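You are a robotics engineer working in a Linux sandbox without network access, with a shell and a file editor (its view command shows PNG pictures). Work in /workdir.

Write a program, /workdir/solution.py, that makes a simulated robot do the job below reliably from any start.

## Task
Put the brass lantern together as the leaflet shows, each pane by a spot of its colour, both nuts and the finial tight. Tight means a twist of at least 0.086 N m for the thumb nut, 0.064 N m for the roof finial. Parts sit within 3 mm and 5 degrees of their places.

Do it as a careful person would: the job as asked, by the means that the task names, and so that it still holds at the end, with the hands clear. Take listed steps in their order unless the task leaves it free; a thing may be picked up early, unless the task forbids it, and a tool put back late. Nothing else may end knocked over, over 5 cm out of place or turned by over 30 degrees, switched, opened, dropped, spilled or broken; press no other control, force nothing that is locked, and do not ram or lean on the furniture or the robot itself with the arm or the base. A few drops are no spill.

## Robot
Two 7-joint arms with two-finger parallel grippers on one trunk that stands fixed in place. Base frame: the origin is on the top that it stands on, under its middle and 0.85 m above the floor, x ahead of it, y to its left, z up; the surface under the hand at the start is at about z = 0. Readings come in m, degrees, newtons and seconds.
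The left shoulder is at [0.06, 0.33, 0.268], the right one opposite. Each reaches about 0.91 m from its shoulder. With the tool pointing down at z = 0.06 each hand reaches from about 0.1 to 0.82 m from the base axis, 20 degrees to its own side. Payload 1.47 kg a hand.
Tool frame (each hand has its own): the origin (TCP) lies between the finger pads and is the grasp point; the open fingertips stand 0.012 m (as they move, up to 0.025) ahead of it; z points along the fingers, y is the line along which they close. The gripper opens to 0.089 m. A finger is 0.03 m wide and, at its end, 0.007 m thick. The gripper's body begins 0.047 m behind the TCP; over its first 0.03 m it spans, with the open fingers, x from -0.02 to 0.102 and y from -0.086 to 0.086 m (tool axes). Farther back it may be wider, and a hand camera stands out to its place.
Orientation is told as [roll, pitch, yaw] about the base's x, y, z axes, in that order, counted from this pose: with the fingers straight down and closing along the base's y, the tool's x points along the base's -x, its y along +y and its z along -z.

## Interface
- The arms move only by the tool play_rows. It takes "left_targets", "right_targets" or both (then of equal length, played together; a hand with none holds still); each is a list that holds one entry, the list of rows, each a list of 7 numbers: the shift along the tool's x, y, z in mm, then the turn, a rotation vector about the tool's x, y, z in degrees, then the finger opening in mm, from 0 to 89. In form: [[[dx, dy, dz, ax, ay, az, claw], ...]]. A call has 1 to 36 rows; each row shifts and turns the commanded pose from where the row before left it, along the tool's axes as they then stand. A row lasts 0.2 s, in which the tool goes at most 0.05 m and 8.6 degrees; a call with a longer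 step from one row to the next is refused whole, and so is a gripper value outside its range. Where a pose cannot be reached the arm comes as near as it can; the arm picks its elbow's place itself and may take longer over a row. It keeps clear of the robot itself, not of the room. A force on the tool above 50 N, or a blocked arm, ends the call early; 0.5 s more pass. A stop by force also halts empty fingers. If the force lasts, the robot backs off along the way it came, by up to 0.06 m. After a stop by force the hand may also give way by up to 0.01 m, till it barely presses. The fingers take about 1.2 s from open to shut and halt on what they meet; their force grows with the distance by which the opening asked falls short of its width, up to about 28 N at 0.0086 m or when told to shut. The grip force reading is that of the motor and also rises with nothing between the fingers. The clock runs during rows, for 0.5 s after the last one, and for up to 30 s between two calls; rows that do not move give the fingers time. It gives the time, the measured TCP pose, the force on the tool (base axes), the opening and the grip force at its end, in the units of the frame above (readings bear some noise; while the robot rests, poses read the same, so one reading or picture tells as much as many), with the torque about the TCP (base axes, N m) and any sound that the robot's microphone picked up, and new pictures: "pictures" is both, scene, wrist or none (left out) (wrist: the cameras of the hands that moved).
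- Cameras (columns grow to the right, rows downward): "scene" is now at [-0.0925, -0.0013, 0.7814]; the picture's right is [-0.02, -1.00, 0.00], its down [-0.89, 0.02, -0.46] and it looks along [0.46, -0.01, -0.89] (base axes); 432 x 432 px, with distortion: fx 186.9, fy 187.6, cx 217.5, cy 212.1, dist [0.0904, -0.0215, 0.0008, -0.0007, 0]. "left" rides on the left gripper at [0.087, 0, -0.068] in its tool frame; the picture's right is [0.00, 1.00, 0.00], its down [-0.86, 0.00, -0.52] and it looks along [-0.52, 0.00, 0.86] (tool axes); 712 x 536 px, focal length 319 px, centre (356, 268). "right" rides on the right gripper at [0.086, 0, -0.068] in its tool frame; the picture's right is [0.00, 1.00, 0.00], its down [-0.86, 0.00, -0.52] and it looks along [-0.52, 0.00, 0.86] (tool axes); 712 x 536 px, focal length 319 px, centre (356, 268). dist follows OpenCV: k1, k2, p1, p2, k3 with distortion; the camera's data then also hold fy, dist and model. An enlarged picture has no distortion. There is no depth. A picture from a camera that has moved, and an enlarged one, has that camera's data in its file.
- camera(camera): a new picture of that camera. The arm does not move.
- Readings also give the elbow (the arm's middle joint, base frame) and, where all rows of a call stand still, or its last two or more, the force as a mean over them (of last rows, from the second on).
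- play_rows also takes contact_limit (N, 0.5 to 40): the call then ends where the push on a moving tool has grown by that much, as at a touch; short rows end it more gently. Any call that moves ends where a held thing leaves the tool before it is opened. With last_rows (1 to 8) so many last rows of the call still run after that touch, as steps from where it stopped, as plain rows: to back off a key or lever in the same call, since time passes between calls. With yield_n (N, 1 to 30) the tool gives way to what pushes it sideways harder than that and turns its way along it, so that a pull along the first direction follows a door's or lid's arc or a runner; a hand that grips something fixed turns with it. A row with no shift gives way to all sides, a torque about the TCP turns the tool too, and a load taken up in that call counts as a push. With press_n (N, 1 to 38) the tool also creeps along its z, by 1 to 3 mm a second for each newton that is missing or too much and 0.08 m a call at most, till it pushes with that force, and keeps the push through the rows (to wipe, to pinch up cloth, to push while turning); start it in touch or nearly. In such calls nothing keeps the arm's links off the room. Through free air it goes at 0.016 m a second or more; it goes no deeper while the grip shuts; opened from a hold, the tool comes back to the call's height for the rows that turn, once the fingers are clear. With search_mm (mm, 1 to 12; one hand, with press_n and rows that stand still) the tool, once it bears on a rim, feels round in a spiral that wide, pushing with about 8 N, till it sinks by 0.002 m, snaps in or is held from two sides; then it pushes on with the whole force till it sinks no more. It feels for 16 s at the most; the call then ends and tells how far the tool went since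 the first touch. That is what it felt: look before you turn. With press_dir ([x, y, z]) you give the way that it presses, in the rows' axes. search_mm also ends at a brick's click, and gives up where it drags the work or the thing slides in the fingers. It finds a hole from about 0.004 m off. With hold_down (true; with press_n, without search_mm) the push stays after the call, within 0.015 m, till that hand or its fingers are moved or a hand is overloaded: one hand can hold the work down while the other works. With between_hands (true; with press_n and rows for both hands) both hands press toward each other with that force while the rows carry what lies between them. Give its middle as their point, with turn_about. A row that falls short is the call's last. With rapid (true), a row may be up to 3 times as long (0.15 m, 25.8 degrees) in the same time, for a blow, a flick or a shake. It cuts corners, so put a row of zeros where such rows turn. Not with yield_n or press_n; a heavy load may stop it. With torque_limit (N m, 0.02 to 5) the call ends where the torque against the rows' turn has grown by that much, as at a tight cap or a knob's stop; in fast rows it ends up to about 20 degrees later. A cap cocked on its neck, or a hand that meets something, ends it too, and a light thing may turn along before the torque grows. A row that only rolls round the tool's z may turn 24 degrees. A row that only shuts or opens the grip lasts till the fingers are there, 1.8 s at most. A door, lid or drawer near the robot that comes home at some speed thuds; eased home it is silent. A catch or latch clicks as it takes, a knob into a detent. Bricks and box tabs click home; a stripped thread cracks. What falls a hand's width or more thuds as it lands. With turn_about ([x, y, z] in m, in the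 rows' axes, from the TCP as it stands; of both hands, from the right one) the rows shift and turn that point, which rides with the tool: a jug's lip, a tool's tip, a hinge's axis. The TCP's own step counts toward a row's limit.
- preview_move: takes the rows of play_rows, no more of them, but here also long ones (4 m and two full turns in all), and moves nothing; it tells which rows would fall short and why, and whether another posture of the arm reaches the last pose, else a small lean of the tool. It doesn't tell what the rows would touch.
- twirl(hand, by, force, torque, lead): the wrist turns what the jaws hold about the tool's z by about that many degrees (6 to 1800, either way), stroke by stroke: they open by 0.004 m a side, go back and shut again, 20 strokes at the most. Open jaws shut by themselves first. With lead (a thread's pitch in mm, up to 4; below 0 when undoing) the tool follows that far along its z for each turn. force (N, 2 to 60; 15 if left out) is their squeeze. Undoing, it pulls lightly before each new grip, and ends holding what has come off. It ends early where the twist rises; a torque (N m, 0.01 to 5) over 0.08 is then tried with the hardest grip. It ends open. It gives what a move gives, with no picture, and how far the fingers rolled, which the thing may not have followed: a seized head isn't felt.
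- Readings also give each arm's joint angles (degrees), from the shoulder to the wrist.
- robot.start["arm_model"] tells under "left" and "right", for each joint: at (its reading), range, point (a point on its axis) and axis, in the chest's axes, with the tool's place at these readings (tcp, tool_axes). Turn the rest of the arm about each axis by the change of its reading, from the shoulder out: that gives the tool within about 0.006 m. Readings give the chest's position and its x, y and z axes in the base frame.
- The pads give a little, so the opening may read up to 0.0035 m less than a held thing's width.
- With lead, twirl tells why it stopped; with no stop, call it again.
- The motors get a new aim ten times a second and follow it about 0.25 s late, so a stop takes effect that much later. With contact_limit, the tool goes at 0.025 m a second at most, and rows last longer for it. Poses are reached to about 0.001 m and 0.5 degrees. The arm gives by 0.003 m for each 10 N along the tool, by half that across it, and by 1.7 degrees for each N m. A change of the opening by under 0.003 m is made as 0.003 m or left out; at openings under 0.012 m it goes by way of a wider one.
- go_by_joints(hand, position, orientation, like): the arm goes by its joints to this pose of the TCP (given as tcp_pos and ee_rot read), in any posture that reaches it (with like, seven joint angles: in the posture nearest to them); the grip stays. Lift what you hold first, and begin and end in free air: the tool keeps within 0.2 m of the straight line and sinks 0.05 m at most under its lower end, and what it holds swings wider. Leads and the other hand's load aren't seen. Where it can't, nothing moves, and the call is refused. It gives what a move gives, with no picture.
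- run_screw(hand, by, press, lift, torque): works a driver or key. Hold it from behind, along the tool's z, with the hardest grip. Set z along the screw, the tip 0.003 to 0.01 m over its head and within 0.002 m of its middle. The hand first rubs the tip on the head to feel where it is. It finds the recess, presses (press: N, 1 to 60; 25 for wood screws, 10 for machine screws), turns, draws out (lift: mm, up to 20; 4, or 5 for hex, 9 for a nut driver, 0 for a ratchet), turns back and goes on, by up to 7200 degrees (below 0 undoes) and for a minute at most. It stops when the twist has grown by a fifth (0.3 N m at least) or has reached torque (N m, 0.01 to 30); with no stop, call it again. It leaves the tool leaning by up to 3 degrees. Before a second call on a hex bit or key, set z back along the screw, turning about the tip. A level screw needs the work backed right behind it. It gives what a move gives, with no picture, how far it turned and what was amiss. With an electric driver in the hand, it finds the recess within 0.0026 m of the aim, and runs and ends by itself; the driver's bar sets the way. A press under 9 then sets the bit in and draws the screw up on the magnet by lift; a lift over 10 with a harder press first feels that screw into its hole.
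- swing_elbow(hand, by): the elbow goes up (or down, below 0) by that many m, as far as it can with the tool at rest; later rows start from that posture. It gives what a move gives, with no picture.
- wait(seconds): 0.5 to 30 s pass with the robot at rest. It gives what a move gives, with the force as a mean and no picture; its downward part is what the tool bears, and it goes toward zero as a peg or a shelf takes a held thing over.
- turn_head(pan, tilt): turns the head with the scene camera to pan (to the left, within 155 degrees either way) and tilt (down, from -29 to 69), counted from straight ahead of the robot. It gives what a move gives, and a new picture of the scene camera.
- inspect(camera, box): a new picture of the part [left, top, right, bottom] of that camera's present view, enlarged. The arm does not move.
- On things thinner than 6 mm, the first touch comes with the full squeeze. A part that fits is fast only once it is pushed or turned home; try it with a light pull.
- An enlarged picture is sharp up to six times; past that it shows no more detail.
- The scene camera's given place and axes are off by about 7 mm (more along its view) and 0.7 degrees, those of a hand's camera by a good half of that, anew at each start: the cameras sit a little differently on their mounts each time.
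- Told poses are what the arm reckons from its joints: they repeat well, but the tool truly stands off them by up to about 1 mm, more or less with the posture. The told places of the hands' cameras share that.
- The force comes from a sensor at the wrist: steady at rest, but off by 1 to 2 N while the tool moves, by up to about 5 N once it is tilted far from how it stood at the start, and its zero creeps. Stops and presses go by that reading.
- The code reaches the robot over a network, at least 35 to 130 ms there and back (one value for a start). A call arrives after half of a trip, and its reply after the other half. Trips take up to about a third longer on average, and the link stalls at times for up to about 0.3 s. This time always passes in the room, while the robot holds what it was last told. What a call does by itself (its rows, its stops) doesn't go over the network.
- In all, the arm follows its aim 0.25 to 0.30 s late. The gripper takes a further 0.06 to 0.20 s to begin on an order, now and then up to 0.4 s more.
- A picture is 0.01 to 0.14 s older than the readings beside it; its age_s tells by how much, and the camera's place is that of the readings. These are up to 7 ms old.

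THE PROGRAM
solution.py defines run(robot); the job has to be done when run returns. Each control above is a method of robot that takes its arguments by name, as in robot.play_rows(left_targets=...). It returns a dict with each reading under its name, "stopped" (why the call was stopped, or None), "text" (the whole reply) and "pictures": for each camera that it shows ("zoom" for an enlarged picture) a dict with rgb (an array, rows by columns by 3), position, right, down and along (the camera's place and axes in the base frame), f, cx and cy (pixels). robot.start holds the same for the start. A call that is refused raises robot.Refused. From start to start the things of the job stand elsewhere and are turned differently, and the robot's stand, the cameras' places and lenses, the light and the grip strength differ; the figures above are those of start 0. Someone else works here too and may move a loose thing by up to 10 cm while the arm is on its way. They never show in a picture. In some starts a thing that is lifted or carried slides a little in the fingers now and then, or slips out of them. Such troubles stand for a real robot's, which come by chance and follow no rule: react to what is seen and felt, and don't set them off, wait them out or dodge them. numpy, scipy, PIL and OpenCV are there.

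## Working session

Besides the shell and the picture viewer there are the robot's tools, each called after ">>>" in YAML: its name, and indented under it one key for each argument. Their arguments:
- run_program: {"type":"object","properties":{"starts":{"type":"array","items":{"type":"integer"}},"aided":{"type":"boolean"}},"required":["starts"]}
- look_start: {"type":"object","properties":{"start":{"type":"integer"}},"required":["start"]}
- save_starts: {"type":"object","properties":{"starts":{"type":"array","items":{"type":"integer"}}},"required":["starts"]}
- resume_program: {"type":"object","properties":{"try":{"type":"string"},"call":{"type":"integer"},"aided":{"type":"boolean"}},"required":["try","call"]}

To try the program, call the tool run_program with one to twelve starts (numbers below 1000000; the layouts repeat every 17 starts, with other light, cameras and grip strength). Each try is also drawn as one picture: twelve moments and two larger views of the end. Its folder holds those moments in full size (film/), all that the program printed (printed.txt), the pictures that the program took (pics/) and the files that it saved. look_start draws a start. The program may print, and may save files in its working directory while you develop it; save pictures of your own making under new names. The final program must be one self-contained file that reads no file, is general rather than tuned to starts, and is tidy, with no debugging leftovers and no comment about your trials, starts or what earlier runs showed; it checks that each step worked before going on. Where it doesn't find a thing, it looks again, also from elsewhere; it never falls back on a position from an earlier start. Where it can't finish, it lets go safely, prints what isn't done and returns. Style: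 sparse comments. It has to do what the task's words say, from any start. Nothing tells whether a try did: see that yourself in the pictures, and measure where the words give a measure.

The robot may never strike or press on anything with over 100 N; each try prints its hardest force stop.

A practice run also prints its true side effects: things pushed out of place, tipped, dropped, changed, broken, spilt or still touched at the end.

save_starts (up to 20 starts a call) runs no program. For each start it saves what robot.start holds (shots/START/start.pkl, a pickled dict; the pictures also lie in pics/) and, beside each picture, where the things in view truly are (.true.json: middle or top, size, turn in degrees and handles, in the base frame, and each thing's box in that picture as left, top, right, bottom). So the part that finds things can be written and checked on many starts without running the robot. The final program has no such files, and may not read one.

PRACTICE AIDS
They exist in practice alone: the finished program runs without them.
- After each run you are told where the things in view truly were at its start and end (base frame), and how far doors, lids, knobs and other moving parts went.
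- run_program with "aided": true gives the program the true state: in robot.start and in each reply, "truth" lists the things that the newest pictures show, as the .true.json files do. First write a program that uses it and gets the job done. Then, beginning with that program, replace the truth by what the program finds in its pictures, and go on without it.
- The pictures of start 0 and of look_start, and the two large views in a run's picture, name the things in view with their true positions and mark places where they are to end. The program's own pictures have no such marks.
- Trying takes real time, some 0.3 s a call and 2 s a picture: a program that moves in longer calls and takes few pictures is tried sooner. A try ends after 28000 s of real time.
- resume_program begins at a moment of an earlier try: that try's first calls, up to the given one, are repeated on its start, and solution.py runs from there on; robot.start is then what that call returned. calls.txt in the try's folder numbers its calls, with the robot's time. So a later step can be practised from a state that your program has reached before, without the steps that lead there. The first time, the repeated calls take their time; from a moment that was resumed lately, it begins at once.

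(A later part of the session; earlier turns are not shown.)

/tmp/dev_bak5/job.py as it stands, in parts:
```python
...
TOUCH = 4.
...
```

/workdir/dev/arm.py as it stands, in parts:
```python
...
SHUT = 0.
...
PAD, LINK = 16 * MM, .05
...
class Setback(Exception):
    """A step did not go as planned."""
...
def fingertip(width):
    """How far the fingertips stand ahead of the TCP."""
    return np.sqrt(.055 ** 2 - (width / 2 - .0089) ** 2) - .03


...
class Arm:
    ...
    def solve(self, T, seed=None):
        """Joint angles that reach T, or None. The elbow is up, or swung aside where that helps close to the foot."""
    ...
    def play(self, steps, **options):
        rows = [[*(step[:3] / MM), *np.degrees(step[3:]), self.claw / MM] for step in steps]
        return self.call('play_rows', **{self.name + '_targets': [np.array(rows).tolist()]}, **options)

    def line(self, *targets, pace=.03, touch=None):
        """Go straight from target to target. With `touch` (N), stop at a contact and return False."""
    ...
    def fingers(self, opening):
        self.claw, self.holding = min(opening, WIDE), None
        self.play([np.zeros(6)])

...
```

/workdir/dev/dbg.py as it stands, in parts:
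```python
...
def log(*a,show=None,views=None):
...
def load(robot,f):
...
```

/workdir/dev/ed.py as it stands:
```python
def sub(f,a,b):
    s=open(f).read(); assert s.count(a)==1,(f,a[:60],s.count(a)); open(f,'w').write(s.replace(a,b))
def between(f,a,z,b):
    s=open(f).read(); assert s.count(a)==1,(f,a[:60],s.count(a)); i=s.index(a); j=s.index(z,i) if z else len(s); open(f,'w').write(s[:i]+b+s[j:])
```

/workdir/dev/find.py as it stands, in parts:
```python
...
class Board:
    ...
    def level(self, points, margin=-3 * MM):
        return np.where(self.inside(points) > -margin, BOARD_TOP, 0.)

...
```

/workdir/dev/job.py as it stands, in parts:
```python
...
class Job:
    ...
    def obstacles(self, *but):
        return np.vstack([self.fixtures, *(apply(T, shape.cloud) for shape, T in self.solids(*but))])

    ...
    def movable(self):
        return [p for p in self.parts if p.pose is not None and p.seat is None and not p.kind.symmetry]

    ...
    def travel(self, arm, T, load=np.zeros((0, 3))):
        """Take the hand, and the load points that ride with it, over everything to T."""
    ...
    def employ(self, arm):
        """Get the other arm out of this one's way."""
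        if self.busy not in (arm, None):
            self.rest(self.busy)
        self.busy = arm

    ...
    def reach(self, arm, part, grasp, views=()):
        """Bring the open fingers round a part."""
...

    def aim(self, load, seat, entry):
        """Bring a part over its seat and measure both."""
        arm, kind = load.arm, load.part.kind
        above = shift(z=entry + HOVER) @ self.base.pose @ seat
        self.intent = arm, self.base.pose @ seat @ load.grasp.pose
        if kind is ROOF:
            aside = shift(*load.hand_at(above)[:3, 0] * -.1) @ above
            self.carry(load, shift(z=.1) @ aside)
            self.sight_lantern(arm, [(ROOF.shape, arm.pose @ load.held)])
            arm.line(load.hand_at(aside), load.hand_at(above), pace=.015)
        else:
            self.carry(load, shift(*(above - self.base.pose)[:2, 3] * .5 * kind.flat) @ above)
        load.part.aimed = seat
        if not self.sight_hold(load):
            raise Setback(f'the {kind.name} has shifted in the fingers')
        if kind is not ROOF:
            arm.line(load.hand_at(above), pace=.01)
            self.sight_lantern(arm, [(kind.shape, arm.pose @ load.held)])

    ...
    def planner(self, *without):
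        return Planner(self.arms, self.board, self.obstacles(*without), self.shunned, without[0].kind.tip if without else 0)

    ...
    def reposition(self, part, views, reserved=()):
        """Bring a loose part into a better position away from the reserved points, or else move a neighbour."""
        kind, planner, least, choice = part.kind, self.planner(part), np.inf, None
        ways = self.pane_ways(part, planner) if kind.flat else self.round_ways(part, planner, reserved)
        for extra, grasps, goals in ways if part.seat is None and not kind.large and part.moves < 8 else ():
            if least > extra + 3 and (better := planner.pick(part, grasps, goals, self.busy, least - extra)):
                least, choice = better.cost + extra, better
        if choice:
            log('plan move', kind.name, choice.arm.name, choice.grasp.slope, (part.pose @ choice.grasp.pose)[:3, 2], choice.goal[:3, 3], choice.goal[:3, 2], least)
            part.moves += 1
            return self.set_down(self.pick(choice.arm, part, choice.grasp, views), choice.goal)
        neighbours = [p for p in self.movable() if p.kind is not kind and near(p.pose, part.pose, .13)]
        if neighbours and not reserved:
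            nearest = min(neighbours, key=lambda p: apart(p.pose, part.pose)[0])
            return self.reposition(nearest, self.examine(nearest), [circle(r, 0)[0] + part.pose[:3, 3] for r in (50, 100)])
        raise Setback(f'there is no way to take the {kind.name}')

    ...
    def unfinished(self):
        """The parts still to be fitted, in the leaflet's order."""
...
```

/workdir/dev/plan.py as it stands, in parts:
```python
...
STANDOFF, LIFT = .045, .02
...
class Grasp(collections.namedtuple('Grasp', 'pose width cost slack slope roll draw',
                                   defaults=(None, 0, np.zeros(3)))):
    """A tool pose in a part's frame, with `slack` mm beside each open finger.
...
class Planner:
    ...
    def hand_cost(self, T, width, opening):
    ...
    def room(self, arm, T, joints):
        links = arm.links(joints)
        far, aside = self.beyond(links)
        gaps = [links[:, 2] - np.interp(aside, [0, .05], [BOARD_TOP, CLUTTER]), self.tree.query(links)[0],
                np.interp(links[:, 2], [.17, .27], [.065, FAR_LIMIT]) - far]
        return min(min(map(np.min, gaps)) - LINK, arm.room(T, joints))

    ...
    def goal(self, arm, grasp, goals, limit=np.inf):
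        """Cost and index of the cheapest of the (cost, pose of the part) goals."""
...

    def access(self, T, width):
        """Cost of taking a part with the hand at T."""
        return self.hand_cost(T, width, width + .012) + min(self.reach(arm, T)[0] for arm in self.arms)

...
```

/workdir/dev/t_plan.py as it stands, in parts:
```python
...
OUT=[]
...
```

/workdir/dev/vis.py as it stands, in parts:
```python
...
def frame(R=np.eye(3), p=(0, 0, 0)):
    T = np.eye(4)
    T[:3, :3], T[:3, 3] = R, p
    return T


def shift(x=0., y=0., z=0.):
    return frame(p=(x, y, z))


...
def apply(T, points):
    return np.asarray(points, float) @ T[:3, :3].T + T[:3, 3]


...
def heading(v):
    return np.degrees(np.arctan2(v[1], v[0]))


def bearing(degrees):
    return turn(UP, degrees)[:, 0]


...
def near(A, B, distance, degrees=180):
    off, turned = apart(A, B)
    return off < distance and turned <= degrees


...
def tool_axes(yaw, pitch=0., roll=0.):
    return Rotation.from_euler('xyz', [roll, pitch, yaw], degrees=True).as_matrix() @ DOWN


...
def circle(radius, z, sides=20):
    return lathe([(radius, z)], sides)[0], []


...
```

```bash
cd /workdir/dev; cat find.py; cat dbg.py; cat res.sh; cat t_plan.py; cat build.py; cat full.sh; cat sb.sh
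```

```text
from parts import *

# ---------------------------------------------------------------- finding things

CELL = 1.5 * MM
AREA = np.array([[.03, -.66], [.57, .66]])
GRID = np.stack(np.meshgrid(*(np.arange(a, b, CELL) for a, b in AREA.T), indexing='ij'), -1)


def white_of(view):
    """Log colour of the grey counter, which makes up much of an overview."""
    log = np.log(view.rgb[::3, ::3].reshape(-1, 3) + 4.)
    log = log[(log[:, 1] > np.log(70)) & (log.max(1) < np.log(245))]
    warmth = log[:, 0] - log[:, 2]
    grey = log[np.abs(warmth - np.percentile(warmth, 25)) < .06]
    return np.median(grey - grey[:, 1:2], axis=0)


def paints(view, white):
    """Masks of the kit's materials, by colour ratios that shadows leave alone."""
    rgb = cv2.GaussianBlur(view.rgb.astype(np.float32), (0, 0), 1.)
    r, g, b = (np.log(rgb + 4) - white.astype(np.float32)).transpose(2, 0, 1)
    gold, warmth = g - b - .8 * (r - g), r - b
    masks = dict(brass=(gold > .4) & (r > g) & (r - g < .75), red=(r - g > .4) & (gold < 0),
                 green=(g - r > .06) & (g - b > .12), blue=(b - g > .12) & (b - r > .1),
                 wood=(gold > .08) & (gold < .4) & (warmth > .4))
    for colour in COLOURS:
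        masks[colour] &= rgb.min(2) < 150
    wax = (warmth < .42) & (gold > .05) & (gold < .25) & (rgb[..., 1] > 50)
    masks['wax'] = cv2.morphologyEx(wax.astype(np.uint8), cv2.MORPH_OPEN, np.ones((5, 5), np.uint8)) > 0
    masks['ground'] = masks['wood'] | (np.abs(warmth) < .12) & (np.abs(gold) < .05) & (rgb[..., 1] < 200)
    return masks


def silhouette(canvas, shape, T, to_pixels):
    for points, faces in shape.solids:
        if faces:
            hull = cv2.convexHull((to_pixels(apply(T, points)) * 8).clip(-1e5, 1e5).round().astype(np.int32))
            cv2.fillConvexPoly(canvas, hull, 1, shift=3)
    return canvas


def from_above(view, image, z):
    """The image as it falls on the level z, with rows along x and columns along y."""
    at = view.project(np.dstack([GRID[::8, ::8], np.full(GRID[::8, ::8].shape[:2], z)]))
    rows, columns = np.nonzero(((at > -200) & (at < view.size + 200)).all(2))
    if len(rows) < 20:
        return np.zeros(GRID.shape[:2], np.float32)
    H = cv2.findHomography(np.c_[columns, rows] * 8., at[rows, columns])[0]
    return cv2.warpPerspective(image.astype(np.float32), H, GRID.shape[1::-1],
                               flags=cv2.INTER_LINEAR | cv2.WARP_INVERSE_MAP)


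class Board:
    """The wooden board; its frame has x across it and y along it."""

    def __init__(self, views):
        wood = np.max([from_above(view, view.masks['wood'], BOARD_TOP) for view in views], axis=0) > .5
        wood = cv2.morphologyEx(wood.astype(np.uint8), cv2.MORPH_OPEN, np.ones((7, 7), np.uint8))
        labels = cv2.connectedComponents(cv2.dilate(wood, np.ones((15, 15), np.uint8)))[1] * wood
        cells = GRID[labels == np.bincount(labels[labels > 0], minlength=1).argmax()]
        corners = cv2.boxPoints(cv2.minAreaRect(cells.astype(np.float32)))
        across = min(corners[1] - corners[0], corners[2] - corners[1], key=np.linalg.norm)
        R = turn(UP, heading(across * np.sign(across[0])))
        low, high = np.percentile(cells @ R[:2, :2], [.3, 99.7], axis=0)
        self.half = (high - low) / 2 + MM
        self.pose = frame(R, R @ np.r_[(low + high) / 2, 0])

    def inside(self, points):
        """How far points lie within the board's rim (below 0: beyond it)."""
        return (self.half - np.abs(apply(inv(self.pose), points)[..., :2])).min(-1)

    def level(self, points, margin=-3 * MM):
        return np.where(self.inside(points) > -margin, BOARD_TOP, 0.)

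    def rest(self, kind, R, xy):
        """Pose of a part that rests in orientation R with its middle over xy."""
        T = frame(R, np.r_[xy, 0] - R @ kind.middle)
        points = apply(T, kind.shape.cloud)
        return shift(z=(self.level(points) - points[:, 2]).max()) @ T


def evidence(view, paint, known):
    """Per pixel: 1 where unexplained paint shows, -1 on bare ground, 0 where neither can be told."""
    covered = np.zeros(view.rgb.shape[:2], np.uint8)
    for shape, T in (*view.blockers, *known):
        silhouette(covered, shape, T, view.project)
    covered = cv2.dilate(covered, np.ones((7, 7), np.uint8)) > 0
    return np.where(covered, 0, np.where(view.masks[paint], 1., -1. * view.masks['ground'])).astype(np.float32)


def agreement(kind, T, views, images):
    """How well a part's silhouettes match the paint in the views' evidence, from 0 to 1."""
    painted, told = 0, 30
    for view, image in zip(views, images):
        if view.shows(apply(T, kind.middle)):
            body = silhouette(np.zeros(image.shape, np.uint8), kind.shape, T, view.project)
            inside, around = image[body > 0], image[halo(body, 1.5 * MM / view.pixel_size(T[:3, 3])) > 0]
            painted += (inside > 0).sum()
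            told += (inside != 0).sum() + .2 * (inside == 0).sum() + (around > 0).sum()
    return painted / told


def halo(body, gap):
    inner, outer = (cv2.dilate(body, np.ones((2 * int(k * gap) + 1,) * 2, np.uint8)) for k in (1.3, 4.5))
    return outer - inner


def candidates(kind, views, images, board, orientations, zone, seeds):
    """For each blob of paint within the zone, the poses whose silhouettes best cover it, one for each slope."""
    top = .02 if kind.large else np.median([np.ptp(kind.shape.points @ R[2]) for R in orientations])
    z = BOARD_TOP + top / 2
    layers = [from_above(view, image, z + dz * top) for dz in ((0, -.4, .4) if top > .04 else (0,))
              for view, image in zip(views, images)]
    paint = sum(m.clip(0) for m in layers) / np.maximum(sum(np.abs(m) for m in layers), 1)
    size = int(kind.radius / CELL)
    heat = zone * (cv2.blur(paint, (2 * size,) * 2) - cv2.blur(paint, (3 * size + 12,) * 2))
    reach = 8 + int(max(kind.radius, kind.height / 2 * (top < .04)) / CELL / 2)
    span = int(1.15 * np.linalg.norm(kind.shape.points - kind.middle, axis=1).max() / CELL) + 18
    maps = [np.pad(m, span + reach) for m in layers[:len(views)]]
    found = []
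    while len(found) < seeds and heat.max() > (.01 if kind.flat else .03):
        i, j = np.unravel_index(heat.argmax(), heat.shape)
        cv2.circle(heat, (int(j), int(i)), size + 8, 0, -1)
        windows = [m[i:i + 2 * (span + reach) + 1, j:j + 2 * (span + reach) + 1] for m in maps]
        windows = [(view, w) for view, w in zip(views, windows) if (w[span:-span, span:-span] > 0).any()]
        here = []
        for R in orientations:
            T = board.rest(kind, R, GRID[i, j])
            gain, area = np.zeros((2 * reach + 1,) * 2, np.float32), 1
            for view, window in windows:
                def to_cells(points):
                    ground = view.eye + (points - view.eye) * (z - view.eye[2]) / (points[:, 2:] - view.eye[2])
                    return ((ground[:, :2] - GRID[i, j]) / CELL + span)[:, ::-1]
                body = silhouette(np.zeros((2 * span + 1,) * 2, np.float32), kind.shape, T, to_cells)
                template = np.dstack([body, -halo(body, 1)])
                x, y, w, h = cv2.boundingRect(template.any(2).astype(np.uint8))
                part = window[y:y + h + 2 * reach, x:x + w + 2 * reach]
                gain += cv2.matchTemplate(np.dstack([part, part.clip(0)]), template[y:y + h, x:x + w], cv2.TM_CCORR)
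                area += body.sum()
            step = np.array(np.unravel_index(gain.argmax(), gain.shape)) - reach
            here.append((gain.max() / np.sqrt(area * max(len(windows), 1)), R, GRID[i, j] + step * CELL))
        here.sort(key=lambda h: -h[0])
        tops = {tuple(abs(R[2]).round(1)): (gain, R, xy) for gain, R, xy in here[::-1] if gain > .6 * here[0][0] > 0}
        found.append([board.rest(kind, R, xy) for _, R, xy in sorted(tops.values(), key=lambda h: -h[0])])
    return [guesses for guesses in found if guesses]


def sixth(kind, T, views, others=()):
    """The base and the roof look alike every 60 degrees, but for the long rods and their holes."""
    marks = ROD_TIPS if kind is BASE else ROOF_HOLES
    return max((T @ spin(a) for a in (0, 60, -60)),
               key=lambda P: fit(marks, P, views, spread(.7, .3), 1.5 * MM, others).merit)


def racked(kind, T):
    return kind.flat and abs(T[2, 2]) > .99


def refine(kind, guesses, views, others, level, restarts=0):
    """The best fit of a loose part that may lie or lean in any way."""
    views = [view for view in views if view.shows(apply(guesses[0], kind.middle), 0)]
    others = [(shape, T) for shape, T in others if np.linalg.norm((T - guesses[0])[:2, 3]) < .13]

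    def fits(T, restarts):
        tilt = 1.5 if abs(T[2, 2]) > .998 and not kind.large else 15
        prior, pivot, around = spread(8, (tilt, tilt, tilt if kind.symmetry else .5)), shift(*kind.middle), others
        if racked(kind, T):
            prior, pivot, around = spread((8, 8, .01), (2, .01, 5)), np.eye(4), [*others, (RACK, T)]
        points = apply(T, kind.shape.points)
        grounded = not kind.symmetry or kind.flat and not racked(kind, T) and (points[:, 2] - level(points)).min() < 4 * MM
        steps = np.random.default_rng(0).normal(size=(restarts, 6)) * np.minimum(prior, spread(1.8, 2.5))
        return [fit(kind.shape, start, views, prior, 6 * MM, around, pivot, level if grounded else None,
                    500 if kind.large else 250) for start in (T, *(T @ pivot @ twist(s) @ inv(pivot) for s in steps))]

    found = best(f for T in guesses for f in fits(T, restarts))
    if kind in (CUP, CANDLE, NUT):
        found = best([found, *fits(found.pose @ shift(z=kind.band[1]) @ frame(DOWN), restarts // 2)])
    return found._replace(pose=sixth(kind, found.pose, views, others)) if kind is ROOF else found


def fill_paint(kind, T, views, images):
    """The pose near T at which a part's silhouettes best match the paint, whatever it rests on."""
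    def moved(x):
        return T @ shift(*kind.middle) @ twist(x * spread(10, 15)) @ shift(*-kind.middle)
    options = dict(initial_simplex=np.vstack([np.zeros(6), np.eye(6)]), maxfev=200)
    return moved(minimize(lambda x: -agreement(kind, moved(x), views, images), np.zeros(6), method='Nelder-Mead',
                          options=options).x)


def pane_marks(kind, T, view):
    """Where the ends of a pane's coloured top and the foot of its edging show, as (point, seen) pairs in its frame."""
    colour = np.where(view.rgb.min(2) > 200, .5, view.masks[kind.paint] - 1. * view.masks['brass']).astype(np.float32)
    out, steps, marks = np.array([np.sign(apply(inv(T), view.eye)[0]), 0, 0]), np.arange(-80, 81), []
    for point, way in ((22 * out + 90.3 * UP, out), (93 * UP - 20.8 * out, -out), (22 * out + 2.7 * UP, -3 * UP)):
        line = (point + np.outer(steps * .2, way)) * MM
        at = view.project(apply(T, line + np.array([[[0, y * MM, 0]] for y in (-.6, 0, .6)]))).astype(np.float32)
        if way[2]:
            clear = np.tanh(view.strength(at, unit(at[:, -1:] - at[:, :1])).mean(0) / 2.5)
        else:
            profile = cv2.remap(colour, at[..., 0], at[..., 1], cv2.INTER_LINEAR, borderMode=cv2.BORDER_REPLICATE)
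            clear = np.convolve(np.pad(profile.mean(0), 8, 'edge'), np.sign(np.arange(-8, 9)) / 8, 'valid')
        clear = clear - np.abs(steps) / 400
        if clear.max() > .42:
            marks.append((point * MM, line[clear.argmax()]))
    return marks


def fit_marks(kind, T, view, prior):
    """Correct a pane seen edge-on within its own plane; None where its marks are missing or don't agree."""
    eye, top, rows, results = apply(inv(T), view.eye), shift(z=kind.height), [], []
    for point, seen in pane_marks(kind, T, view):
        normal = unit(np.cross(seen - eye, [0, 1, 0]))
        rows.append(np.r_[normal, np.cross(point - top[:3, 3], normal), normal @ (seen - point)] / (.4 * MM))
    for used in (used for count in (2, 3) for used in itertools.combinations(rows, count)):
        system = np.vstack([np.c_[np.diag(1 / prior), np.zeros(6)], *used])
        step, misfit, *_ = np.linalg.lstsq(system[:, :6], system[:, 6], rcond=None)
        results.append((misfit.sum() + 16 * (3 - len(used)), step))
    misfit, step = min(results, key=lambda r: r[0], default=(np.inf, None))
    log('marks', [row[6] * .4 for row in rows], misfit)
    return T @ top @ twist(step) @ inv(top) if misfit < 26 else None


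def find(wanted, views, board, known, zone):
    """(kind, pose) pairs for as many of the wanted kinds as can be told, beside the known (shape, pose) pairs."""
    wanted, known, found = list(wanted), list(known), []
    passes = [([kind], 1) for kind in wanted if kind.large] + [(SMALL, 1)] * (len(wanted) > 8) + [(SMALL, 2)]
    for kinds, depth in passes:
        fits = []
        for kind in (kind for kind in kinds if kind in wanted):
            images = [evidence(view, kind.paint, known) for view in views]
            for guesses in (guesses for orientations in kind.orientations[:depth] for guesses in
                            candidates(kind, views, images, board, orientations, zone, wanted.count(kind) + 3)):
                if kind.flat and not racked(kind, guesses[0]):
                    guesses = sorted((fill_paint(kind, T, views, images) for T in guesses),
                                     key=lambda T: -agreement(kind, T, views, images))
                if agreement(kind, guesses[0], views, images) > .3:
                    T, share, _ = refine(kind, guesses, views, known, board.level)
                    fits.append((share * agreement(kind, T, views, images), share, kind, T))
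        for _, share, kind, T in sorted(fits, key=lambda f: -f[0]):
            if kind in wanted:
                match = agreement(kind, T, views, [evidence(view, kind.paint, known) for view in views])
                find.log.append((kind.name, apply(T, kind.middle), share, match))
                if match > .45 and share * match > .25:
                    if racked(kind, T):
                        T = refine(kind, [T], views, known, board.level, 10).pose
                    wanted.remove(kind)
                    known.append((kind.shape, T))
                    found.append((kind, T))
    return found
find.log=[]
"""dev harness: logging, overlays, state saving for resume"""
import os; os.environ['OMP_NUM_THREADS']='1'
import sys,time,pickle,builtins,traceback
import numpy as np, cv2
cv2.setNumThreads(1)
np.set_printoptions(precision=4,suppress=True,linewidth=200)
ST=dict(n=0,calls=0,t=0)
def fmt(a):
    if isinstance(a,(float,np.floating)): return '%.4g'%a
    if isinstance(a,np.ndarray): return '['+' '.join('%.4f'%x if np.abs(a).max()<1 and len(a)<4 else '%.1f'%x for x in a.ravel())+']'
    if isinstance(a,list): return '['+' '.join(fmt(x) for x in a)+']'
    return str(a)
def note(*a):
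    with open('log.txt','a') as f: print(*a,file=f)
def pack(v): return dict(rgb=cv2.imencode('.png',v.rgb)[1],told=v.told,pose=v.pose,f=v.f,centre=v.centre,white=v.white,hand=v.hand)
def log(*a,show=None,views=None):
    tag=''
    if a==('SAVE',): return save(JOB[0])
    if views: return pickle.dump(dict(views=[pack(v) for v in views]),open('views%04d.pkl'%ST['calls'],'wb'))
    if show:
        from vis import apply
        view,shape,T=show; im=(255*(view.rgb/255.)**.8).astype(np.uint8); p,_=view.outline(shape,T,500)
        for x,y in view.project(apply(T,p)): cv2.circle(im,(int(round(x)),int(round(y))),0 if len(p)>300 else 1,(0,255,255),-1)
        pickle.dump(dict(views=[pack(view)],T=T,what=a[:2],before=ST.get('before')),open('o%03d.pkl'%(ST['n']+1),'wb'))
        ST['n']+=1; tag='#%d'%ST['n']; cv2.imwrite('o%03d.jpg'%ST['n'],im[...,::-1],[1,88])
    note('%d/%.0f'%(ST['calls'],ST['t']),*map(fmt,a),tag)
builtins.log=log
class Proxy:
    def __init__(s,r): s._r=r; s.start=r.start; s.Refused=r.Refused
    def __getattr__(s,n):
        f=getattr(s._r,n)
        def g(**k):
            ST['calls']+=1; r=f(**k); ST['t']=r.get('t',ST['t'])
            if r.get('stopped') and n!='twirl' and 'changed by as much as was asked' not in r['stopped']: log('  stop',n,r['stopped'][:150].replace('the force on the tool changed by as much as was asked; the commanded pose now lies on the row','TOUCH|').split('|')[0])
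            if n=='play_rows' and r.get('stopped') and (h:='left' if 'left_targets' in k else 'right'): ST['last']=(r[h+'_tcp_pos'],r[h+'_ft_force'],r[h+'_moment'],r[h+'_joint angles'])
            for key in r:
                if 'sound' in key or 'heard' in key: log('  sound',r[key])
            return r
        return g
import job as J
J.print=lambda *a:(print(ST["calls"],a[0][:110]),note(ST["calls"],*a,ST.get("last") if "met some" in a[0] or "way" in a[0] else "")) if len(a)==1 and isinstance(a[0],str) else print(*a)
_view=J.Arm.view
def view(self,box):
    v=_view(self,box); v.white=self.white; v.hand=(round(self.width*1000),self.pose); return v
J.Arm.view=view
def load_views(f):
    out=[]
    D=pickle.load(open(f,'rb'))
    for d in D['views'] if isinstance(D,dict) else D:
        if d['rgb'].ndim<3: d['rgb']=cv2.imdecode(d['rgb'],1)
        T=d['told']; v=J.View(dict(rgb=d['rgb'],right=T[:3,0],down=T[:3,1],along=T[:3,2],position=T[:3,3],f=d['f'],cx=d['centre'][0]+.5,cy=d['centre'][1]+.5),blockers=[(J.hand_shape(d['hand'][0],6),d['hand'][1])])
        v.pose=d['pose']; v.masks=J.paints(v,d["white"]); v.white=d["white"]; v.hand=d["hand"]; out.append(v)
    return out
_zoom=J.Arm.zoom
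def zoom(self,*a):
    ST['before']=[(p.kind.name,p.pose,p.seat) for p in JOB[0].parts]; return _zoom(self,*a)
J.Arm.zoom=zoom
JOB=[None]; _init=J.Job.__init__
def init(self,r): _init(self,r); JOB[0]=self
J.Job.__init__=init
KINDS=[J.BASE,J.ROOF,J.CROWN,*J.SMALL]
def save(job):
    d=dict(ST=dict(ST),start=job.arms[0].robot.start,job={k:v for k,v in job.__dict__.items() if k not in('arms','parts','base','busy','shunned','load','lookouts','intent')},busy=job.arms.index(job.busy) if job.busy else None,
      parts=[{k:v for k,v in p.__dict__.items() if k not in('kind','probes')} for p in job.parts],arms=[{k:v for k,v in a.__dict__.items() if k!='robot'} for a in job.arms])
    pickle.dump(d,open('state%04d.pkl'%ST['calls'],'wb')); note('S%d'%ST['calls'])
def load(robot,f):
    d=pickle.load(open(f,'rb')); ST.update(d['ST']); now=robot.start; robot.start=d['start']; job=J.Job(robot); job.__dict__.update(d["job"])
    for p,x in zip(job.parts,d['parts']):
        p.__dict__.update(x)
        if p.pose is None and p.last_seen is None: p.last_seen=x.get('rack') if x.get('rack') is None else x['rack'][:3,3]
    if 'rack' not in x:
        import glob
        first=d if 'states/' in f else pickle.load(open(sorted(glob.glob(os.path.dirname(f)+'/state*.pkl'))[0],'rb'))
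        for p,x in zip(job.parts,first['parts']):
            if x['pose'] is not None and J.racked(p.kind,x['pose']): p.rack=x['pose']
    for a,x in zip(job.arms,d['arms']): a.__dict__.update(x)
    job.busy=None if d['busy'] is None else job.arms[d['busy']]
    return job

CHAOS={}
J.PATIENCE=10
_pick=J.Job.pick
def pick(self,arm,part,grasp,views=()):
    load=_pick(self,arm,part,grasp,views); todo=CHAOS.get(part.kind.name.split()[-1])
    if todo and (h:=todo.pop(0)):
        h,dx,dy=(*np.atleast_1d(h),0,0)[:3]
        arm.line(J.shift(z=h-J.LIFT)@arm.aim); arm.line(J.shift(dx,dy,0)@arm.aim); log('CHAOS drop',part.kind.name,h)
        arm.claw=grasp.width+.012; arm.play([np.zeros(6)]*4); arm.claw=0; arm.play([np.zeros(6)]*2)
    return load
J.Job.pick=pick
def start_no(): return int(os.getcwd().split('start')[-1])
#!/bin/bash
# res.sh TRY CALL [python line]: writes a solution.py that resumes from a saved state
cat > /workdir/solution.py <<EOT
import sys; sys.path.insert(0,'/workdir/dev')
from dbg import *
def run(robot):
    job=load(Proxy(robot),'/workdir/runs/$1/state%04d.pkl'%$2)
    try:
        ${3:-pass}
        job.assemble()
    except Exception: print(traceback.format_exc()[-500:])
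EOT
from dbg import *
import job as J
from job import *
del print
class Fake:
    Refused=Exception; start=None
OUT=[]
def lg(*a,**k):
    if a[0]=='plan seat':
        if VERB or a[-1]>1 or a[-3]>9: OUT.append('%s:%s%s$%.0f'%(a[1],a[2][0],'/%.0f'%a[-1] if a[-1]>1 else '',a[-3]))
    elif a[0]=='plan move': OUT.append('MOVE(%s %s %s z%.2f->%.0f,%.0f %s $%.0f)'%(a[1],a[2][0],a[3],a[4][2],*a[5][:2]*1e3,'up' if abs(a[6][2])>.7 else 'lie',a[7]))
    elif a[0]=='plan base': OUT.append('BASE(%s %.0f,%.0f)'%(a[1][0],*a[2][:2]*1e3))
builtins.log=lg; VERB=0
LAST=[0]
def pick(self,arm,part,grasp,views=()): self.busy=arm; LAST[0]=grasp; return Load(arm,part,grasp)
def insert(self,load,seat,entry): p=load.part; p.seat=seat; p.pose=self.base.pose@seat; p.tight=True
def set_down(self,load,goal):
    part=load.part
    if .8 < goal[2, 2] < .999 and part.kind.lean: goal = self.board.rest(part.kind, align(goal[:3, 2], UP) @ goal[:3, :3], goal[:2, 3])
    part.pose = canonical(part.kind, goal)
Job.pick=pick; Job.insert=Job.screw_on=insert; Job.set_down=set_down; Job.examine=lambda s,p:[]; Job.sight_lantern=Job.search=Job.overview=lambda *a:None
J.PATIENCE=4
for f in sys.argv[1:]:
    job=load(Fake(),'states/state%04d.pkl'%int(f) if f.isdigit() else f); OUT.clear(); t=time.process_time()
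    job.parts=[p for p in job.parts if p.pose is not None]
    job.assemble(); print(f,'%.0fs'%(time.process_time()-t),' '.join(OUT),[p.kind.name for p in job.unfinished()] or '',flush=True)
"""build.py: concatenates the modules into /workdir/solution.py without the dev logging"""
import re,ast,sys
HEAD='''"""Assembles the brass lantern: base, cup, candle, columns, crown, panes, roof, thumb nuts and finial.

The hand cameras find each part by its colour and measure it by fitting its edges. Every part is measured again in the
hand and over its seat, and is lowered by touch. After a setback the whole board is looked over anew.
"""
'''
out=[]
for m in 'vis parts find arm plan job'.split():
    s=open('/workdir/dev/%s.py'%m).read()
    s=re.sub(r'^from (vis|parts|find|arm|plan) import \*\n','',s,flags=re.M)
    s=re.sub(r'^ *(log\(|find\.log).*\n','',s,flags=re.M)
    out.append(s.strip('\n'))
text=HEAD+'\n\n\n'.join(out)+'\n'
ast.parse(text)
open(sys.argv[1] if len(sys.argv)>1 else '/workdir/solution.py','w').write(text)
print(len(text.splitlines()),'lines; longest',max(map(len,text.splitlines())))
#!/bin/bash
cat > /workdir/solution.py <<EOT
import sys; sys.path.insert(0,'/workdir/dev')
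from dbg import *
def run(robot):
    try: J.run(Proxy(robot))
    except Exception: print(traceback.format_exc()[-700:])
EOT
#!/bin/bash
# sb.sh RUN [context] [width] [lines]: setbacks with context
for d in /workdir/runs/$1_start*; do echo "== $(basename $d) $(tail -1 $d/log.txt | cut -c1-100)"; grep -v '^S[0-9]*$' $d/log.txt | grep -B${2:-2} -h "setback\|Traceback\|Error" | grep -v '^--' | cut -c1-${3:-190} | head -${4:-24}; done
```

```bash
cd /workdir/dev; cp -r /workdir/dev /tmp/dev_bak10; cat ed.py; ls /workdir/runs/042_start38/state*; grep -v '^S[0-9]*$' /workdir/runs/042_start38/log.txt | tail -40 | cut -c1-200
```

```text
def sub(f,a,b):
    s=open(f).read(); assert s.count(a)==1,(f,a[:60],s.count(a)); open(f,'w').write(s.replace(a,b))
def between(f,a,z,b):
    s=open(f).read(); assert s.count(a)==1,(f,a[:60],s.count(a)); i=s.index(a); j=s.index(z,i) if z else len(s); open(f,'w').write(s[:i]+b+s[j:])
/workdir/runs/042_start38/state0060.pkl
/workdir/runs/042_start38/state0089.pkl
/workdir/runs/042_start38/state0122.pkl
/workdir/runs/042_start38/state0147.pkl
/workdir/runs/042_start38/state0190.pkl
/workdir/runs/042_start38/state0218.pkl
/workdir/runs/042_start38/state0246.pkl
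/workdir/runs/042_start38/state0273.pkl
/workdir/runs/042_start38/state0302.pkl
/workdir/runs/042_start38/state0323.pkl
/workdir/runs/042_start38/state0344.pkl
/workdir/runs/042_start38/state0372.pkl
/workdir/runs/042_start38/state0395.pkl
/workdir/runs/042_start38/state0424.pkl
/workdir/runs/042_start38/state0471.pkl
/workdir/runs/042_start38/state0502.pkl
/workdir/runs/042_start38/state0543.pkl
/workdir/runs/042_start38/state0576.pkl
/workdir/runs/042_start38/state0604.pkl
/workdir/runs/042_start38/state0627.pkl
/workdir/runs/042_start38/state0674.pkl
/workdir/runs/042_start38/state0699.pkl
/workdir/runs/042_start38/state0732.pkl
/workdir/runs/042_start38/state0763.pkl
/workdir/runs/042_start38/state0806.pkl
/workdir/runs/042_start38/state0840.pkl
/workdir/runs/042_start38/state0873.pkl
/workdir/runs/042_start38/state0906.pkl
/workdir/runs/042_start38/state0937.pkl
/workdir/runs/042_start38/state0970.pkl
/workdir/runs/042_start38/state1002.pkl
/workdir/runs/042_start38/state1036.pkl
757/1506 marks 3 [1.4 0.7 0.9] 
757/1506 hold red pane [-1.2 0.0 -0.4 -0.0 0.3 -0.0] 1 0.0044 #77
759/1507 lantern crown [0.2916 0.0159 0.1033] d [-0.5 0.3 -0.0 -0.1 -0.1 0.2] 0.6364 #78
761/1516 lowered [0.7 -0.4 -1.2] 1.229 [0.7000 0.0000 0.8000] 
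774/1538 sight blue pane [0.2338 -0.2469 0.0148] d [-0.0005 0.0003 0.0006] tilt 90.8 0.7358 0.9594 #79
784/1556 sight blue pane [0.2344 -0.2468 0.0144] d [0.0005 0.0002 -0.0004] tilt 89.62 0.7103 0.9603 #80
784 setback: there is no way to take the blue pane ([0.3492, 0.0146, 0.1356], [0.7, -0.7, 0.6], [0.12, 0.14, -0.01], [44.2, -0.4, 3.2, 133.8, 0.1, 46.7, -42.3])
806/1597 search [] 
810/1604 sight blue pane [0.2338 -0.2471 0.0149] d [-0.0005 -0.0003 0.0005] tilt 90.85 0.7291 0.9592 #81
812/1609 sight blue pane [0.2343 -0.2473 0.0144] d [0.0005 -0.0003 -0.0005] tilt 89.78 0.7006 0.9604 #82
812 setback: there is no way to take the blue pane ([0.3492, 0.0146, 0.1356], [0.7, -0.7, 0.6], [0.12, 0.14, -0.01], [44.2, -0.4, 3.2, 133.8, 0.1, 46.7, -42.3])
840/1659 search [] 
842/1667 sight blue pane [0.2338 -0.2472 0.0149] d [-0.0005 0.0001 0.0006] tilt 90.86 0.7387 0.9595 #83
844/1671 sight blue pane [0.2344 -0.2475 0.0145] d [0.0006 -0.0003 -0.0005] tilt 89.79 0.6758 0.9265 #84
844 setback: there is no way to take the blue pane ([0.3492, 0.0146, 0.1356], [0.7, -0.7, 0.6], [0.12, 0.14, -0.01], [44.2, -0.4, 3.2, 133.8, 0.1, 46.7, -42.3])
873/1724 search [] 
877/1731 sight blue pane [0.2338 -0.2470 0.0149] d [-0.0005 0.0005 0.0004] tilt 90.84 0.7306 0.9605 #85
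879/1736 sight blue pane [0.2344 -0.2473 0.0142] d [0.0006 -0.0003 -0.0007] tilt 90.15 0.6961 0.9463 #86
879 setback: there is no way to take the blue pane ([0.3492, 0.0146, 0.1356], [0.7, -0.7, 0.6], [0.12, 0.14, -0.01], [44.2, -0.4, 3.2, 133.8, 0.1, 46.7, -42.3])
906/1786 search [] 
908/1790 sight blue pane [0.2343 -0.2477 0.0144] d [-0.0002 -0.0004 0.0003] tilt 90.55 0.7097 0.9601 #87
910/1794 sight blue pane [0.2340 -0.2475 0.0143] d [-0.0002 0.0002 -0.0002] tilt 90.23 0.7 0.9596 #88
910 setback: there is no way to take the blue pane ([0.3492, 0.0146, 0.1356], [0.7, -0.7, 0.6], [0.12, 0.14, -0.01], [44.2, -0.4, 3.2, 133.8, 0.1, 46.7, -42.3])
937/1846 search [] 
941/1853 sight blue pane [0.2338 -0.2470 0.0143] d [-0.0002 0.0005 0.0001] tilt 90.18 0.7551 0.949 #89
943/1856 sight blue pane [0.2341 -0.2474 0.0141] d [0.0003 -0.0004 -0.0003] tilt 89.79 0.7207 0.9587 #90
943 setback: there is no way to take the blue pane ([0.3492, 0.0146, 0.1356], [0.7, -0.7, 0.6], [0.12, 0.14, -0.01], [44.2, -0.4, 3.2, 133.8, 0.1, 46.7, -42.3])
970/1906 search [] 
972/1912 sight blue pane [0.2337 -0.2470 0.0143] d [-0.0004 0.0004 0.0003] tilt 90.14 0.7522 0.9513 #91
974/1916 sight blue pane [0.2339 -0.2476 0.0138] d [0.0001 -0.0006 -0.0005] tilt 90.03 0.7273 0.9358 #92
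974 setback: there is no way to take the blue pane ([0.3492, 0.0146, 0.1356], [0.7, -0.7, 0.6], [0.12, 0.14, -0.01], [44.2, -0.4, 3.2, 133.8, 0.1, 46.7, -42.3])
1002/1966 search [] 
1006/1976 sight blue pane [0.2343 -0.2475 0.0147] d [0.0004 0.0001 0.0008] tilt 90.91 0.683 0.9635 #93
1008/1979 sight blue pane [0.2337 -0.2472 0.0141] d [-0.0005 0.0002 -0.0006] tilt 90.04 0.7073 0.9479 #94
1008 setback: there is no way to take the blue pane ([0.3492, 0.0146, 0.1356], [0.7, -0.7, 0.6], [0.12, 0.14, -0.01], [44.2, -0.4, 3.2, 133.8, 0.1, 46.7, -42.3])
1036/2032 search [] 
1038/2038 sight blue pane [0.2348 -0.2470 0.0144] d [0.0010 0.0002 0.0003] tilt 90.15 0.7322 0.9511 #95
1040/2042 sight blue pane [0.2345 -0.2472 0.0145] d [-0.0002 -0.0002 0.0001] tilt 90.04 0.7008 0.9619 #96
1040 setback: there is no way to take the blue pane ([0.3492, 0.0146, 0.1356], [0.7, -0.7, 0.6], [0.12, 0.14, -0.01], [44.2, -0.4, 3.2, 133.8, 0.1, 46.7, -42.3])
1044 not done: blue pane 
```

```bash
cd /workdir/dev; python - <<'EOF'
from ed import *
sub('plan.py','''    def access(self, T, width):''','''    def drag(self, part):
        """The arm, the pose of the shut fingers on a pane that lies flat and the step that takes it into the open."""
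        middle, cloud, steps = apply(part.pose, part.kind.middle), part.cloud, []
        beside = cKDTree(self.obstacles[self.obstacles[:, 2] > cloud[:, 2].min() + MM, :2])
        for direction, length in itertools.product(range(0, 360, 15), (.02, .04, .06, .08)):
            step = bearing(direction) * length
            gaps = [beside.query((cloud + step * share)[:, :2])[0].min() for share in np.linspace(0, 1, 9)]
            if (min(gaps) > min(gaps[0], 5 * MM) - MM and gaps[-1] > gaps[0] + 5 * MM
                    and self.board.level(middle + step, -.02) == self.board.level(middle)):
                steps.append((length / .04 + 10 * max(1 - gaps[-1] / .03, 0), shift(*step)))
        options = [(np.inf, None)]
        for arm, yaw in itertools.product(self.arms, range(0, 360, 30)):
            press = Grasp(frame(tool_axes(yaw), middle + (fingertip(0) + part.kind.width / 2) * UP), 0, 0, 0)
            cost, index = self.goal(arm, press, steps)
            if index is not None:
                options.append((cost + self.goal(arm, press, [(0, np.eye(4))])[0], (arm, press.pose, steps[index][1])))
        return min(options, key=lambda option: option[0])[1]

    def access(self, T, width):''')
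sub('job.py','''    def aim(self, load, seat, entry):''','''    def drag(self, part, arm, T, step):
        """Draw a pane over the ground with the fingertips pressed on it."""
        self.employ(arm)
        arm.fingers(SHUT)
        self.intent = arm, T
        self.travel(arm, T @ shift(z=-STANDOFF))
        arm.line(T @ shift(z=-6 * MM), pace=.008, touch=TOUCH)
        if arm.line(T @ shift(z=8 * MM), pace=.002, touch=TOUCH / 2) or not near(arm.pose, T, 6 * MM):
            raise Setback(f'the fingers missed the {part.kind.name}')
        arm.play([np.r_[step[:3, 3] @ T[:3, :3] / 20, 0, 0, 0]] * 20, press_n=TOUCH)
        part.pose = shift(*(arm.pose - T)[:2, 3]) @ part.pose
        arm.line(arm.aim @ shift(z=-STANDOFF), pace=.01)

    def aim(self, load, seat, entry):''')
sub('job.py','''        neighbours = [p for p in self.movable() if p.kind is not kind''','''        if kind.flat and abs(part.pose[2, 1]) > .9 and part.moves < 8 and (way := planner.drag(part)):
            log('plan drag', kind.name, way[0].name, heading(way[1][:3, 0]), way[2][:3, 3])
            part.moves += 1
            return self.drag(part, *way)
        neighbours = [p for p in self.movable() if p.kind is not kind''')
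sub('t_plan.py',"Job.pick=pick;","def drag(self,part,arm,T,step): part.pose=step@part.pose; OUT.append('DRAG(%s %s %s)'%(part.kind.name,arm.name,(step[:2,3]*1e3).round()))\nJob.drag=drag; Job.pick=pick;")
EOF
time python t_plan.py ../runs/042_start38/state0806.pkl
```

```text
806 setback: there is no way to take the blue pane
806 setback: there is no way to take the blue pane
806 setback: there is no way to take the blue pane
806 setback: there is no way to take the blue pane
806 setback: there is no way to take the blue pane
../runs/042_start38/state0806.pkl 69s  ['blue pane', 'roof', 'nut', 'nut', 'finial']
real	1m9.649s
user	1m9.486s
sys	0m0.112s
```

```bash
cd /workdir/dev; cat > t_x.py <<'EOF'
from dbg import *
from job import *
del print
class Fake:
    Refused=Exception; start=None
job=load(Fake(),'../runs/042_start38/state0806.pkl')
part=job.unfinished()[0]; pl=job.planner(part); self=pl
middle, cloud, steps = apply(part.pose, part.kind.middle), part.cloud, []
print(part.pose, cloud[:,2].min(), job.board.pose[:2,3], job.board.half)
ob=self.obstacles[self.obstacles[:, 2] > cloud[:, 2].min() + MM]
beside = cKDTree(ob[:, :2])
for d in range(0,360,30):
    step=bearing(d)*.06
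    print(d,[round(beside.query((cloud + step * share)[:, :2])[0].min()*1e3,1) for share in np.linspace(0, 1, 9)], self.board.level(middle + step, -.02))
im=np.zeros((800,800,3),np.uint8)
for P,c in ((self.obstacles,(255,255,255)),(cloud,(255,128,0))):
    for x,y in P[:,:2]: cv2.circle(im,(int(400-(y+.2)*2000),int(400-(x-.27)*2000)),1,c,-1)
cv2.imwrite('/workdir/pics/a.png',im)
EOF
python t_x.py
```

```text
[[ 0.0247  0.0068 -0.9997  0.2808]
 [-0.9997 -0.0041 -0.0247 -0.2456]
 [-0.0043  1.      0.0067  0.0141]
 [ 0.      0.      0.      1.    ]] 0.01201230863188038 [0.2925 0.0164] [0.1198 0.3672]
0 [np.float64(1.4), np.float64(1.6), np.float64(1.8), np.float64(1.9), np.float64(2.1), np.float64(2.3), np.float64(2.5), np.float64(2.7), np.float64(2.9)] 0.012
30 [np.float64(1.4), np.float64(0.1), np.float64(0.0), np.float64(0.1), np.float64(0.3), np.float64(0.1), np.float64(0.1), np.float64(0.0), np.float64(0.1)] 0.012
60 [np.float64(1.4), np.float64(0.2), np.float64(0.2), np.float64(0.0), np.float64(0.1), np.float64(0.0), np.float64(0.1), np.float64(0.0), np.float64(0.1)] 0.012
90 [np.float64(1.4), np.float64(0.1), np.float64(0.1), np.float64(0.0), np.float64(0.0), np.float64(0.0), np.float64(0.1), np.float64(0.0), np.float64(0.0)] 0.012
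120 [np.float64(1.4), np.float64(0.2), np.float64(0.1), np.float64(0.1), np.float64(0.0), np.float64(0.0), np.float64(0.1), np.float64(0.0), np.float64(0.1)] 0.012
150 [np.float64(1.4), np.float64(0.3), np.float64(0.1), np.float64(0.2), np.float64(0.1), np.float64(0.1), np.float64(0.1), np.float64(0.1), np.float64(0.1)] 0.0
180 [np.float64(1.4), np.float64(1.3), np.float64(3.7), np.float64(3.5), np.float64(3.3), np.float64(3.1), np.float64(3.0), np.float64(2.8), np.float64(2.8)] 0.0
210 [np.float64(1.4), np.float64(5.0), np.float64(9.4), np.float64(14.8), np.float64(18.4), np.float64(21.9), np.float64(22.3), np.float64(21.9), np.float64(23.7)] 0.0
240 [np.float64(1.4), np.float64(7.8), np.float64(14.2), np.float64(20.7), np.float64(16.3), np.float64(9.9), np.float64(4.0), np.float64(0.5), np.float64(0.1)] 0.012
270 [np.float64(1.4), np.float64(8.9), np.float64(16.4), np.float64(18.8), np.float64(11.3), np.float64(3.9), np.float64(0.1), np.float64(0.1), np.float64(0.0)] 0.012
300 [np.float64(1.4), np.float64(8.0), np.float64(14.5), np.float64(20.9), np.float64(14.2), np.float64(7.3), np.float64(0.7), np.float64(0.2), np.float64(0.1)] 0.012
330 [np.float64(1.4), np.float64(5.3), np.float64(9.2), np.float64(13.2), np.float64(17.0), np.float64(20.1), np.float64(16.0), np.float64(11.6), np.float64(7.9)] 0.012
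```

View /workdir/pics/a.png

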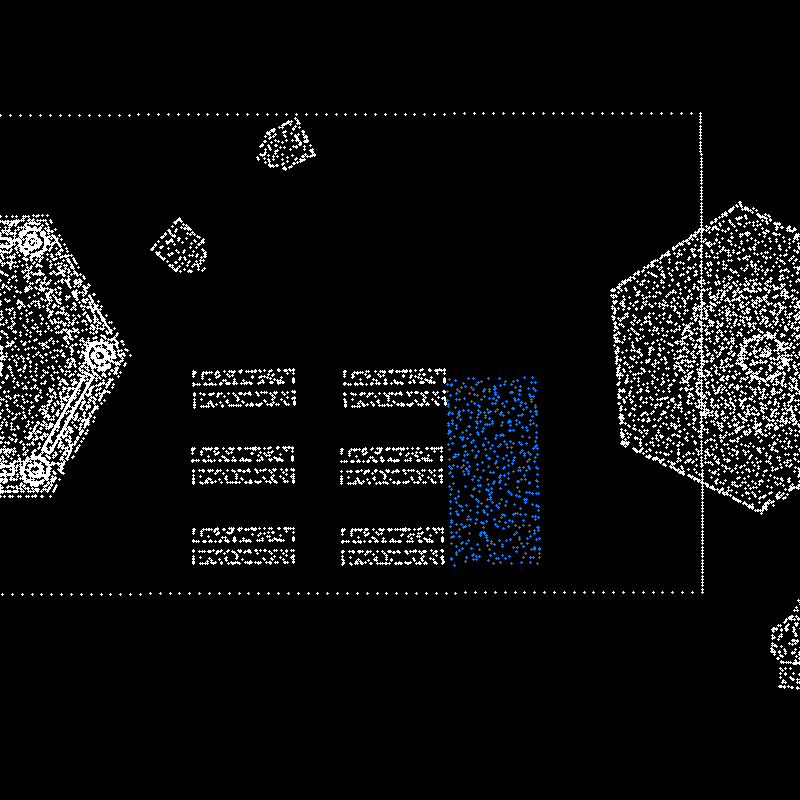

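```bash
cd /workdir/dev; cat > t_x.py <<'EOF'
from dbg import *
from job import *
del print
class Fake:
    Refused=Exception; start=None
job=load(Fake(),'../runs/042_start38/state0806.pkl')
part=job.unfinished()[0]; pl=job.planner(part); self=pl
middle, cloud, steps = apply(part.pose, part.kind.middle), part.cloud, []
for arm in job.arms:
  for yaw in range(0,360,30):
    T=frame(tool_axes(yaw), middle + (fingertip(0) + part.kind.width / 2) * UP)
    j=arm.solve(T)
    print(arm.name,yaw,[(round(pl.hand_cost(P,0,.007),1),round(pl.reach(arm,P)[0],1)) for P in (T,shift(0,-.02)@T,shift(.034,-.02)@T)],None if j is None else (np.degrees(j).round(),round(pl.room(arm,T,j),3)))
print(pl.drag(part))
EOF
python t_x.py | sed 's/np.float64//g'
```

```text
left 0 [((0.6), inf), ((0.0), inf), ((0.0), inf)] (array([  73.,   38.,    0.,   95.,   -0.,   47., -107.]), (-0.011))
left 30 [((1.1), inf), ((0.1), inf), ((0.0), inf)] (array([ 73.,  38.,   0.,  95.,  -0.,  47., -77.]), (-0.017))
left 60 [((1.0), inf), ((0.0), inf), ((0.0), inf)] (array([ 73.,  38.,   0.,  95.,  -0.,  47., -47.]), (0.0))
left 90 [((0.4), inf), ((0.0), inf), ((0.0), inf)] (array([ 73.,  38.,   0.,  95.,  -0.,  47., -17.]), (-0.004))
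left 120 [((1.1), inf), ((0.0), inf), ((0.0), inf)] (array([73., 38.,  0., 95., -0., 47., 13.]), (0.005))
left 150 [((1.2), inf), ((0.0), inf), ((0.0), inf)] (array([73., 38.,  0., 95., -0., 47., 43.]), (0.0))
left 180 [((0.6), inf), ((0.0), inf), ((0.0), inf)] (array([73., 38.,  0., 95., -0., 47., 73.]), (-0.001))
left 210 [((1.1), inf), ((0.0), inf), ((0.0), inf)] (array([ 73.,  38.,   0.,  95.,  -0.,  47., 103.]), (0.005))
left 240 [((1.0), inf), ((0.0), inf), ((0.0), inf)] (array([ 73.,  38.,   0.,  95.,  -0.,  47., 133.]), (0.005))
left 270 [((0.4), inf), ((0.0), inf), ((0.0), inf)] (array([ 73.,  38.,   0.,  95.,  -0.,  47., 163.]), (-0.004))
left 300 [((1.1), inf), ((0.0), inf), ((0.0), inf)] (array([  73.,   38.,    0.,   95.,   -0.,   47., -167.]), (-0.005))
left 330 [((1.2), inf), ((0.0), inf), ((0.0), inf)] (array([  73.,   38.,    0.,   95.,   -0.,   47., -137.]), (0.0))
right 0 [((0.6), inf), ((0.0), inf), ((0.0), inf)] None
right 30 [((1.1), inf), ((0.1), inf), ((0.0), inf)] None
right 60 [((1.0), inf), ((0.0), inf), ((0.0), inf)] None
right 90 [((0.4), inf), ((0.0), inf), ((0.0), inf)] None
right 120 [((1.1), inf), ((0.0), inf), ((0.0), inf)] None
right 150 [((1.2), inf), ((0.0), inf), ((0.0), inf)] None
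right 180 [((0.6), inf), ((0.0), inf), ((0.0), inf)] None
right 210 [((1.1), inf), ((0.0), inf), ((0.0), inf)] None
right 240 [((1.0), inf), ((0.0), inf), ((0.0), inf)] None
right 270 [((0.4), inf), ((0.0), inf), ((0.0), inf)] None
right 300 [((1.1), inf), ((0.0), inf), ((0.0), inf)] None
right 330 [((1.2), inf), ((0.0), inf), ((0.0), inf)] None
None
```

```bash
cd /workdir/dev; python - <<'EOF'
from ed import *
sub('plan.py','''        for arm, yaw in itertools.product(self.arms, range(0, 360, 30)):
            press = Grasp(frame(tool_axes(yaw), middle + (fingertip(0) + part.kind.width / 2) * UP), 0, 0, 0)
            cost, index = self.goal(arm, press, steps)
            if index is not None:
                options.append((cost + self.goal(arm, press, [(0, np.eye(4))])[0], (arm, press.pose, steps[index][1])))
''','''        for arm, yaw, pitch in itertools.product(self.arms, range(0, 360, 30), (0, 15, -15, 30, -30)):
            T = frame(tool_axes(yaw, pitch), middle + part.kind.width / 2 * UP)
            press = Grasp(T @ shift(PAD * np.sign(T[2, 0].round(3)), 0, -fingertip(0)), 0, 0, 0)
            cost = abs(pitch) / 15 + self.goal(arm, press, [(0, np.eye(4))])[0]
            more, index = self.goal(arm, press, steps, options[-1][0] - cost) if cost < options[-1][0] else (0, None)
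            if index is not None:
                options.append((cost + more, (arm, press.pose, steps[index][1])))
''')
sub('plan.py','''        return min(options, key=lambda option: option[0])[1]

    def access''','''        return options[-1][1]

    def access''')
between('job.py','''        arm.line(T @ shift(z=-6 * MM), pace=.008, touch=TOUCH)''','''        part.pose = shift(*(arm.pose - T)[:2, 3])''','''        arm.line(shift(z=6 * MM) @ T, pace=.008, touch=TOUCH)
        if arm.line(shift(z=-8 * MM) @ T, pace=.002, touch=TOUCH / 2) or not near(arm.pose, T, 6 * MM):
            raise Setback(f'the fingers missed the {part.kind.name}')
        arm.play([np.r_[step[:3, 3] @ T[:3, :3] / 20, 0, 0, 0]] * 20, press_n=TOUCH, press_dir=(-T[2, :3]).tolist())
''')
EOF
time python t_plan.py ../runs/042_start38/state0806.pkl
```

```text
../runs/042_start38/state0806.pkl 73s DRAG(blue pane right [ -0. -20.]) MOVE(blue pane r None z-0.86->277,-112 up $11) roof:r$9 MOVE(nut r None z-0.98->211,142 lie $17) MOVE(nut r 15 z-0.97->222,179 up $8) MOVE(nut l 10 z-0.97->363,-141 up $11) MOVE(finial r 35 z-0.81->334,-301 up $15) 
real	1m14.583s
user	1m14.388s
sys	0m0.168s
```

```bash
cd /workdir/dev; bash res.sh 042_start38 806 "J.STEPS[5:]=[]"
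```

```text
(no output)
```

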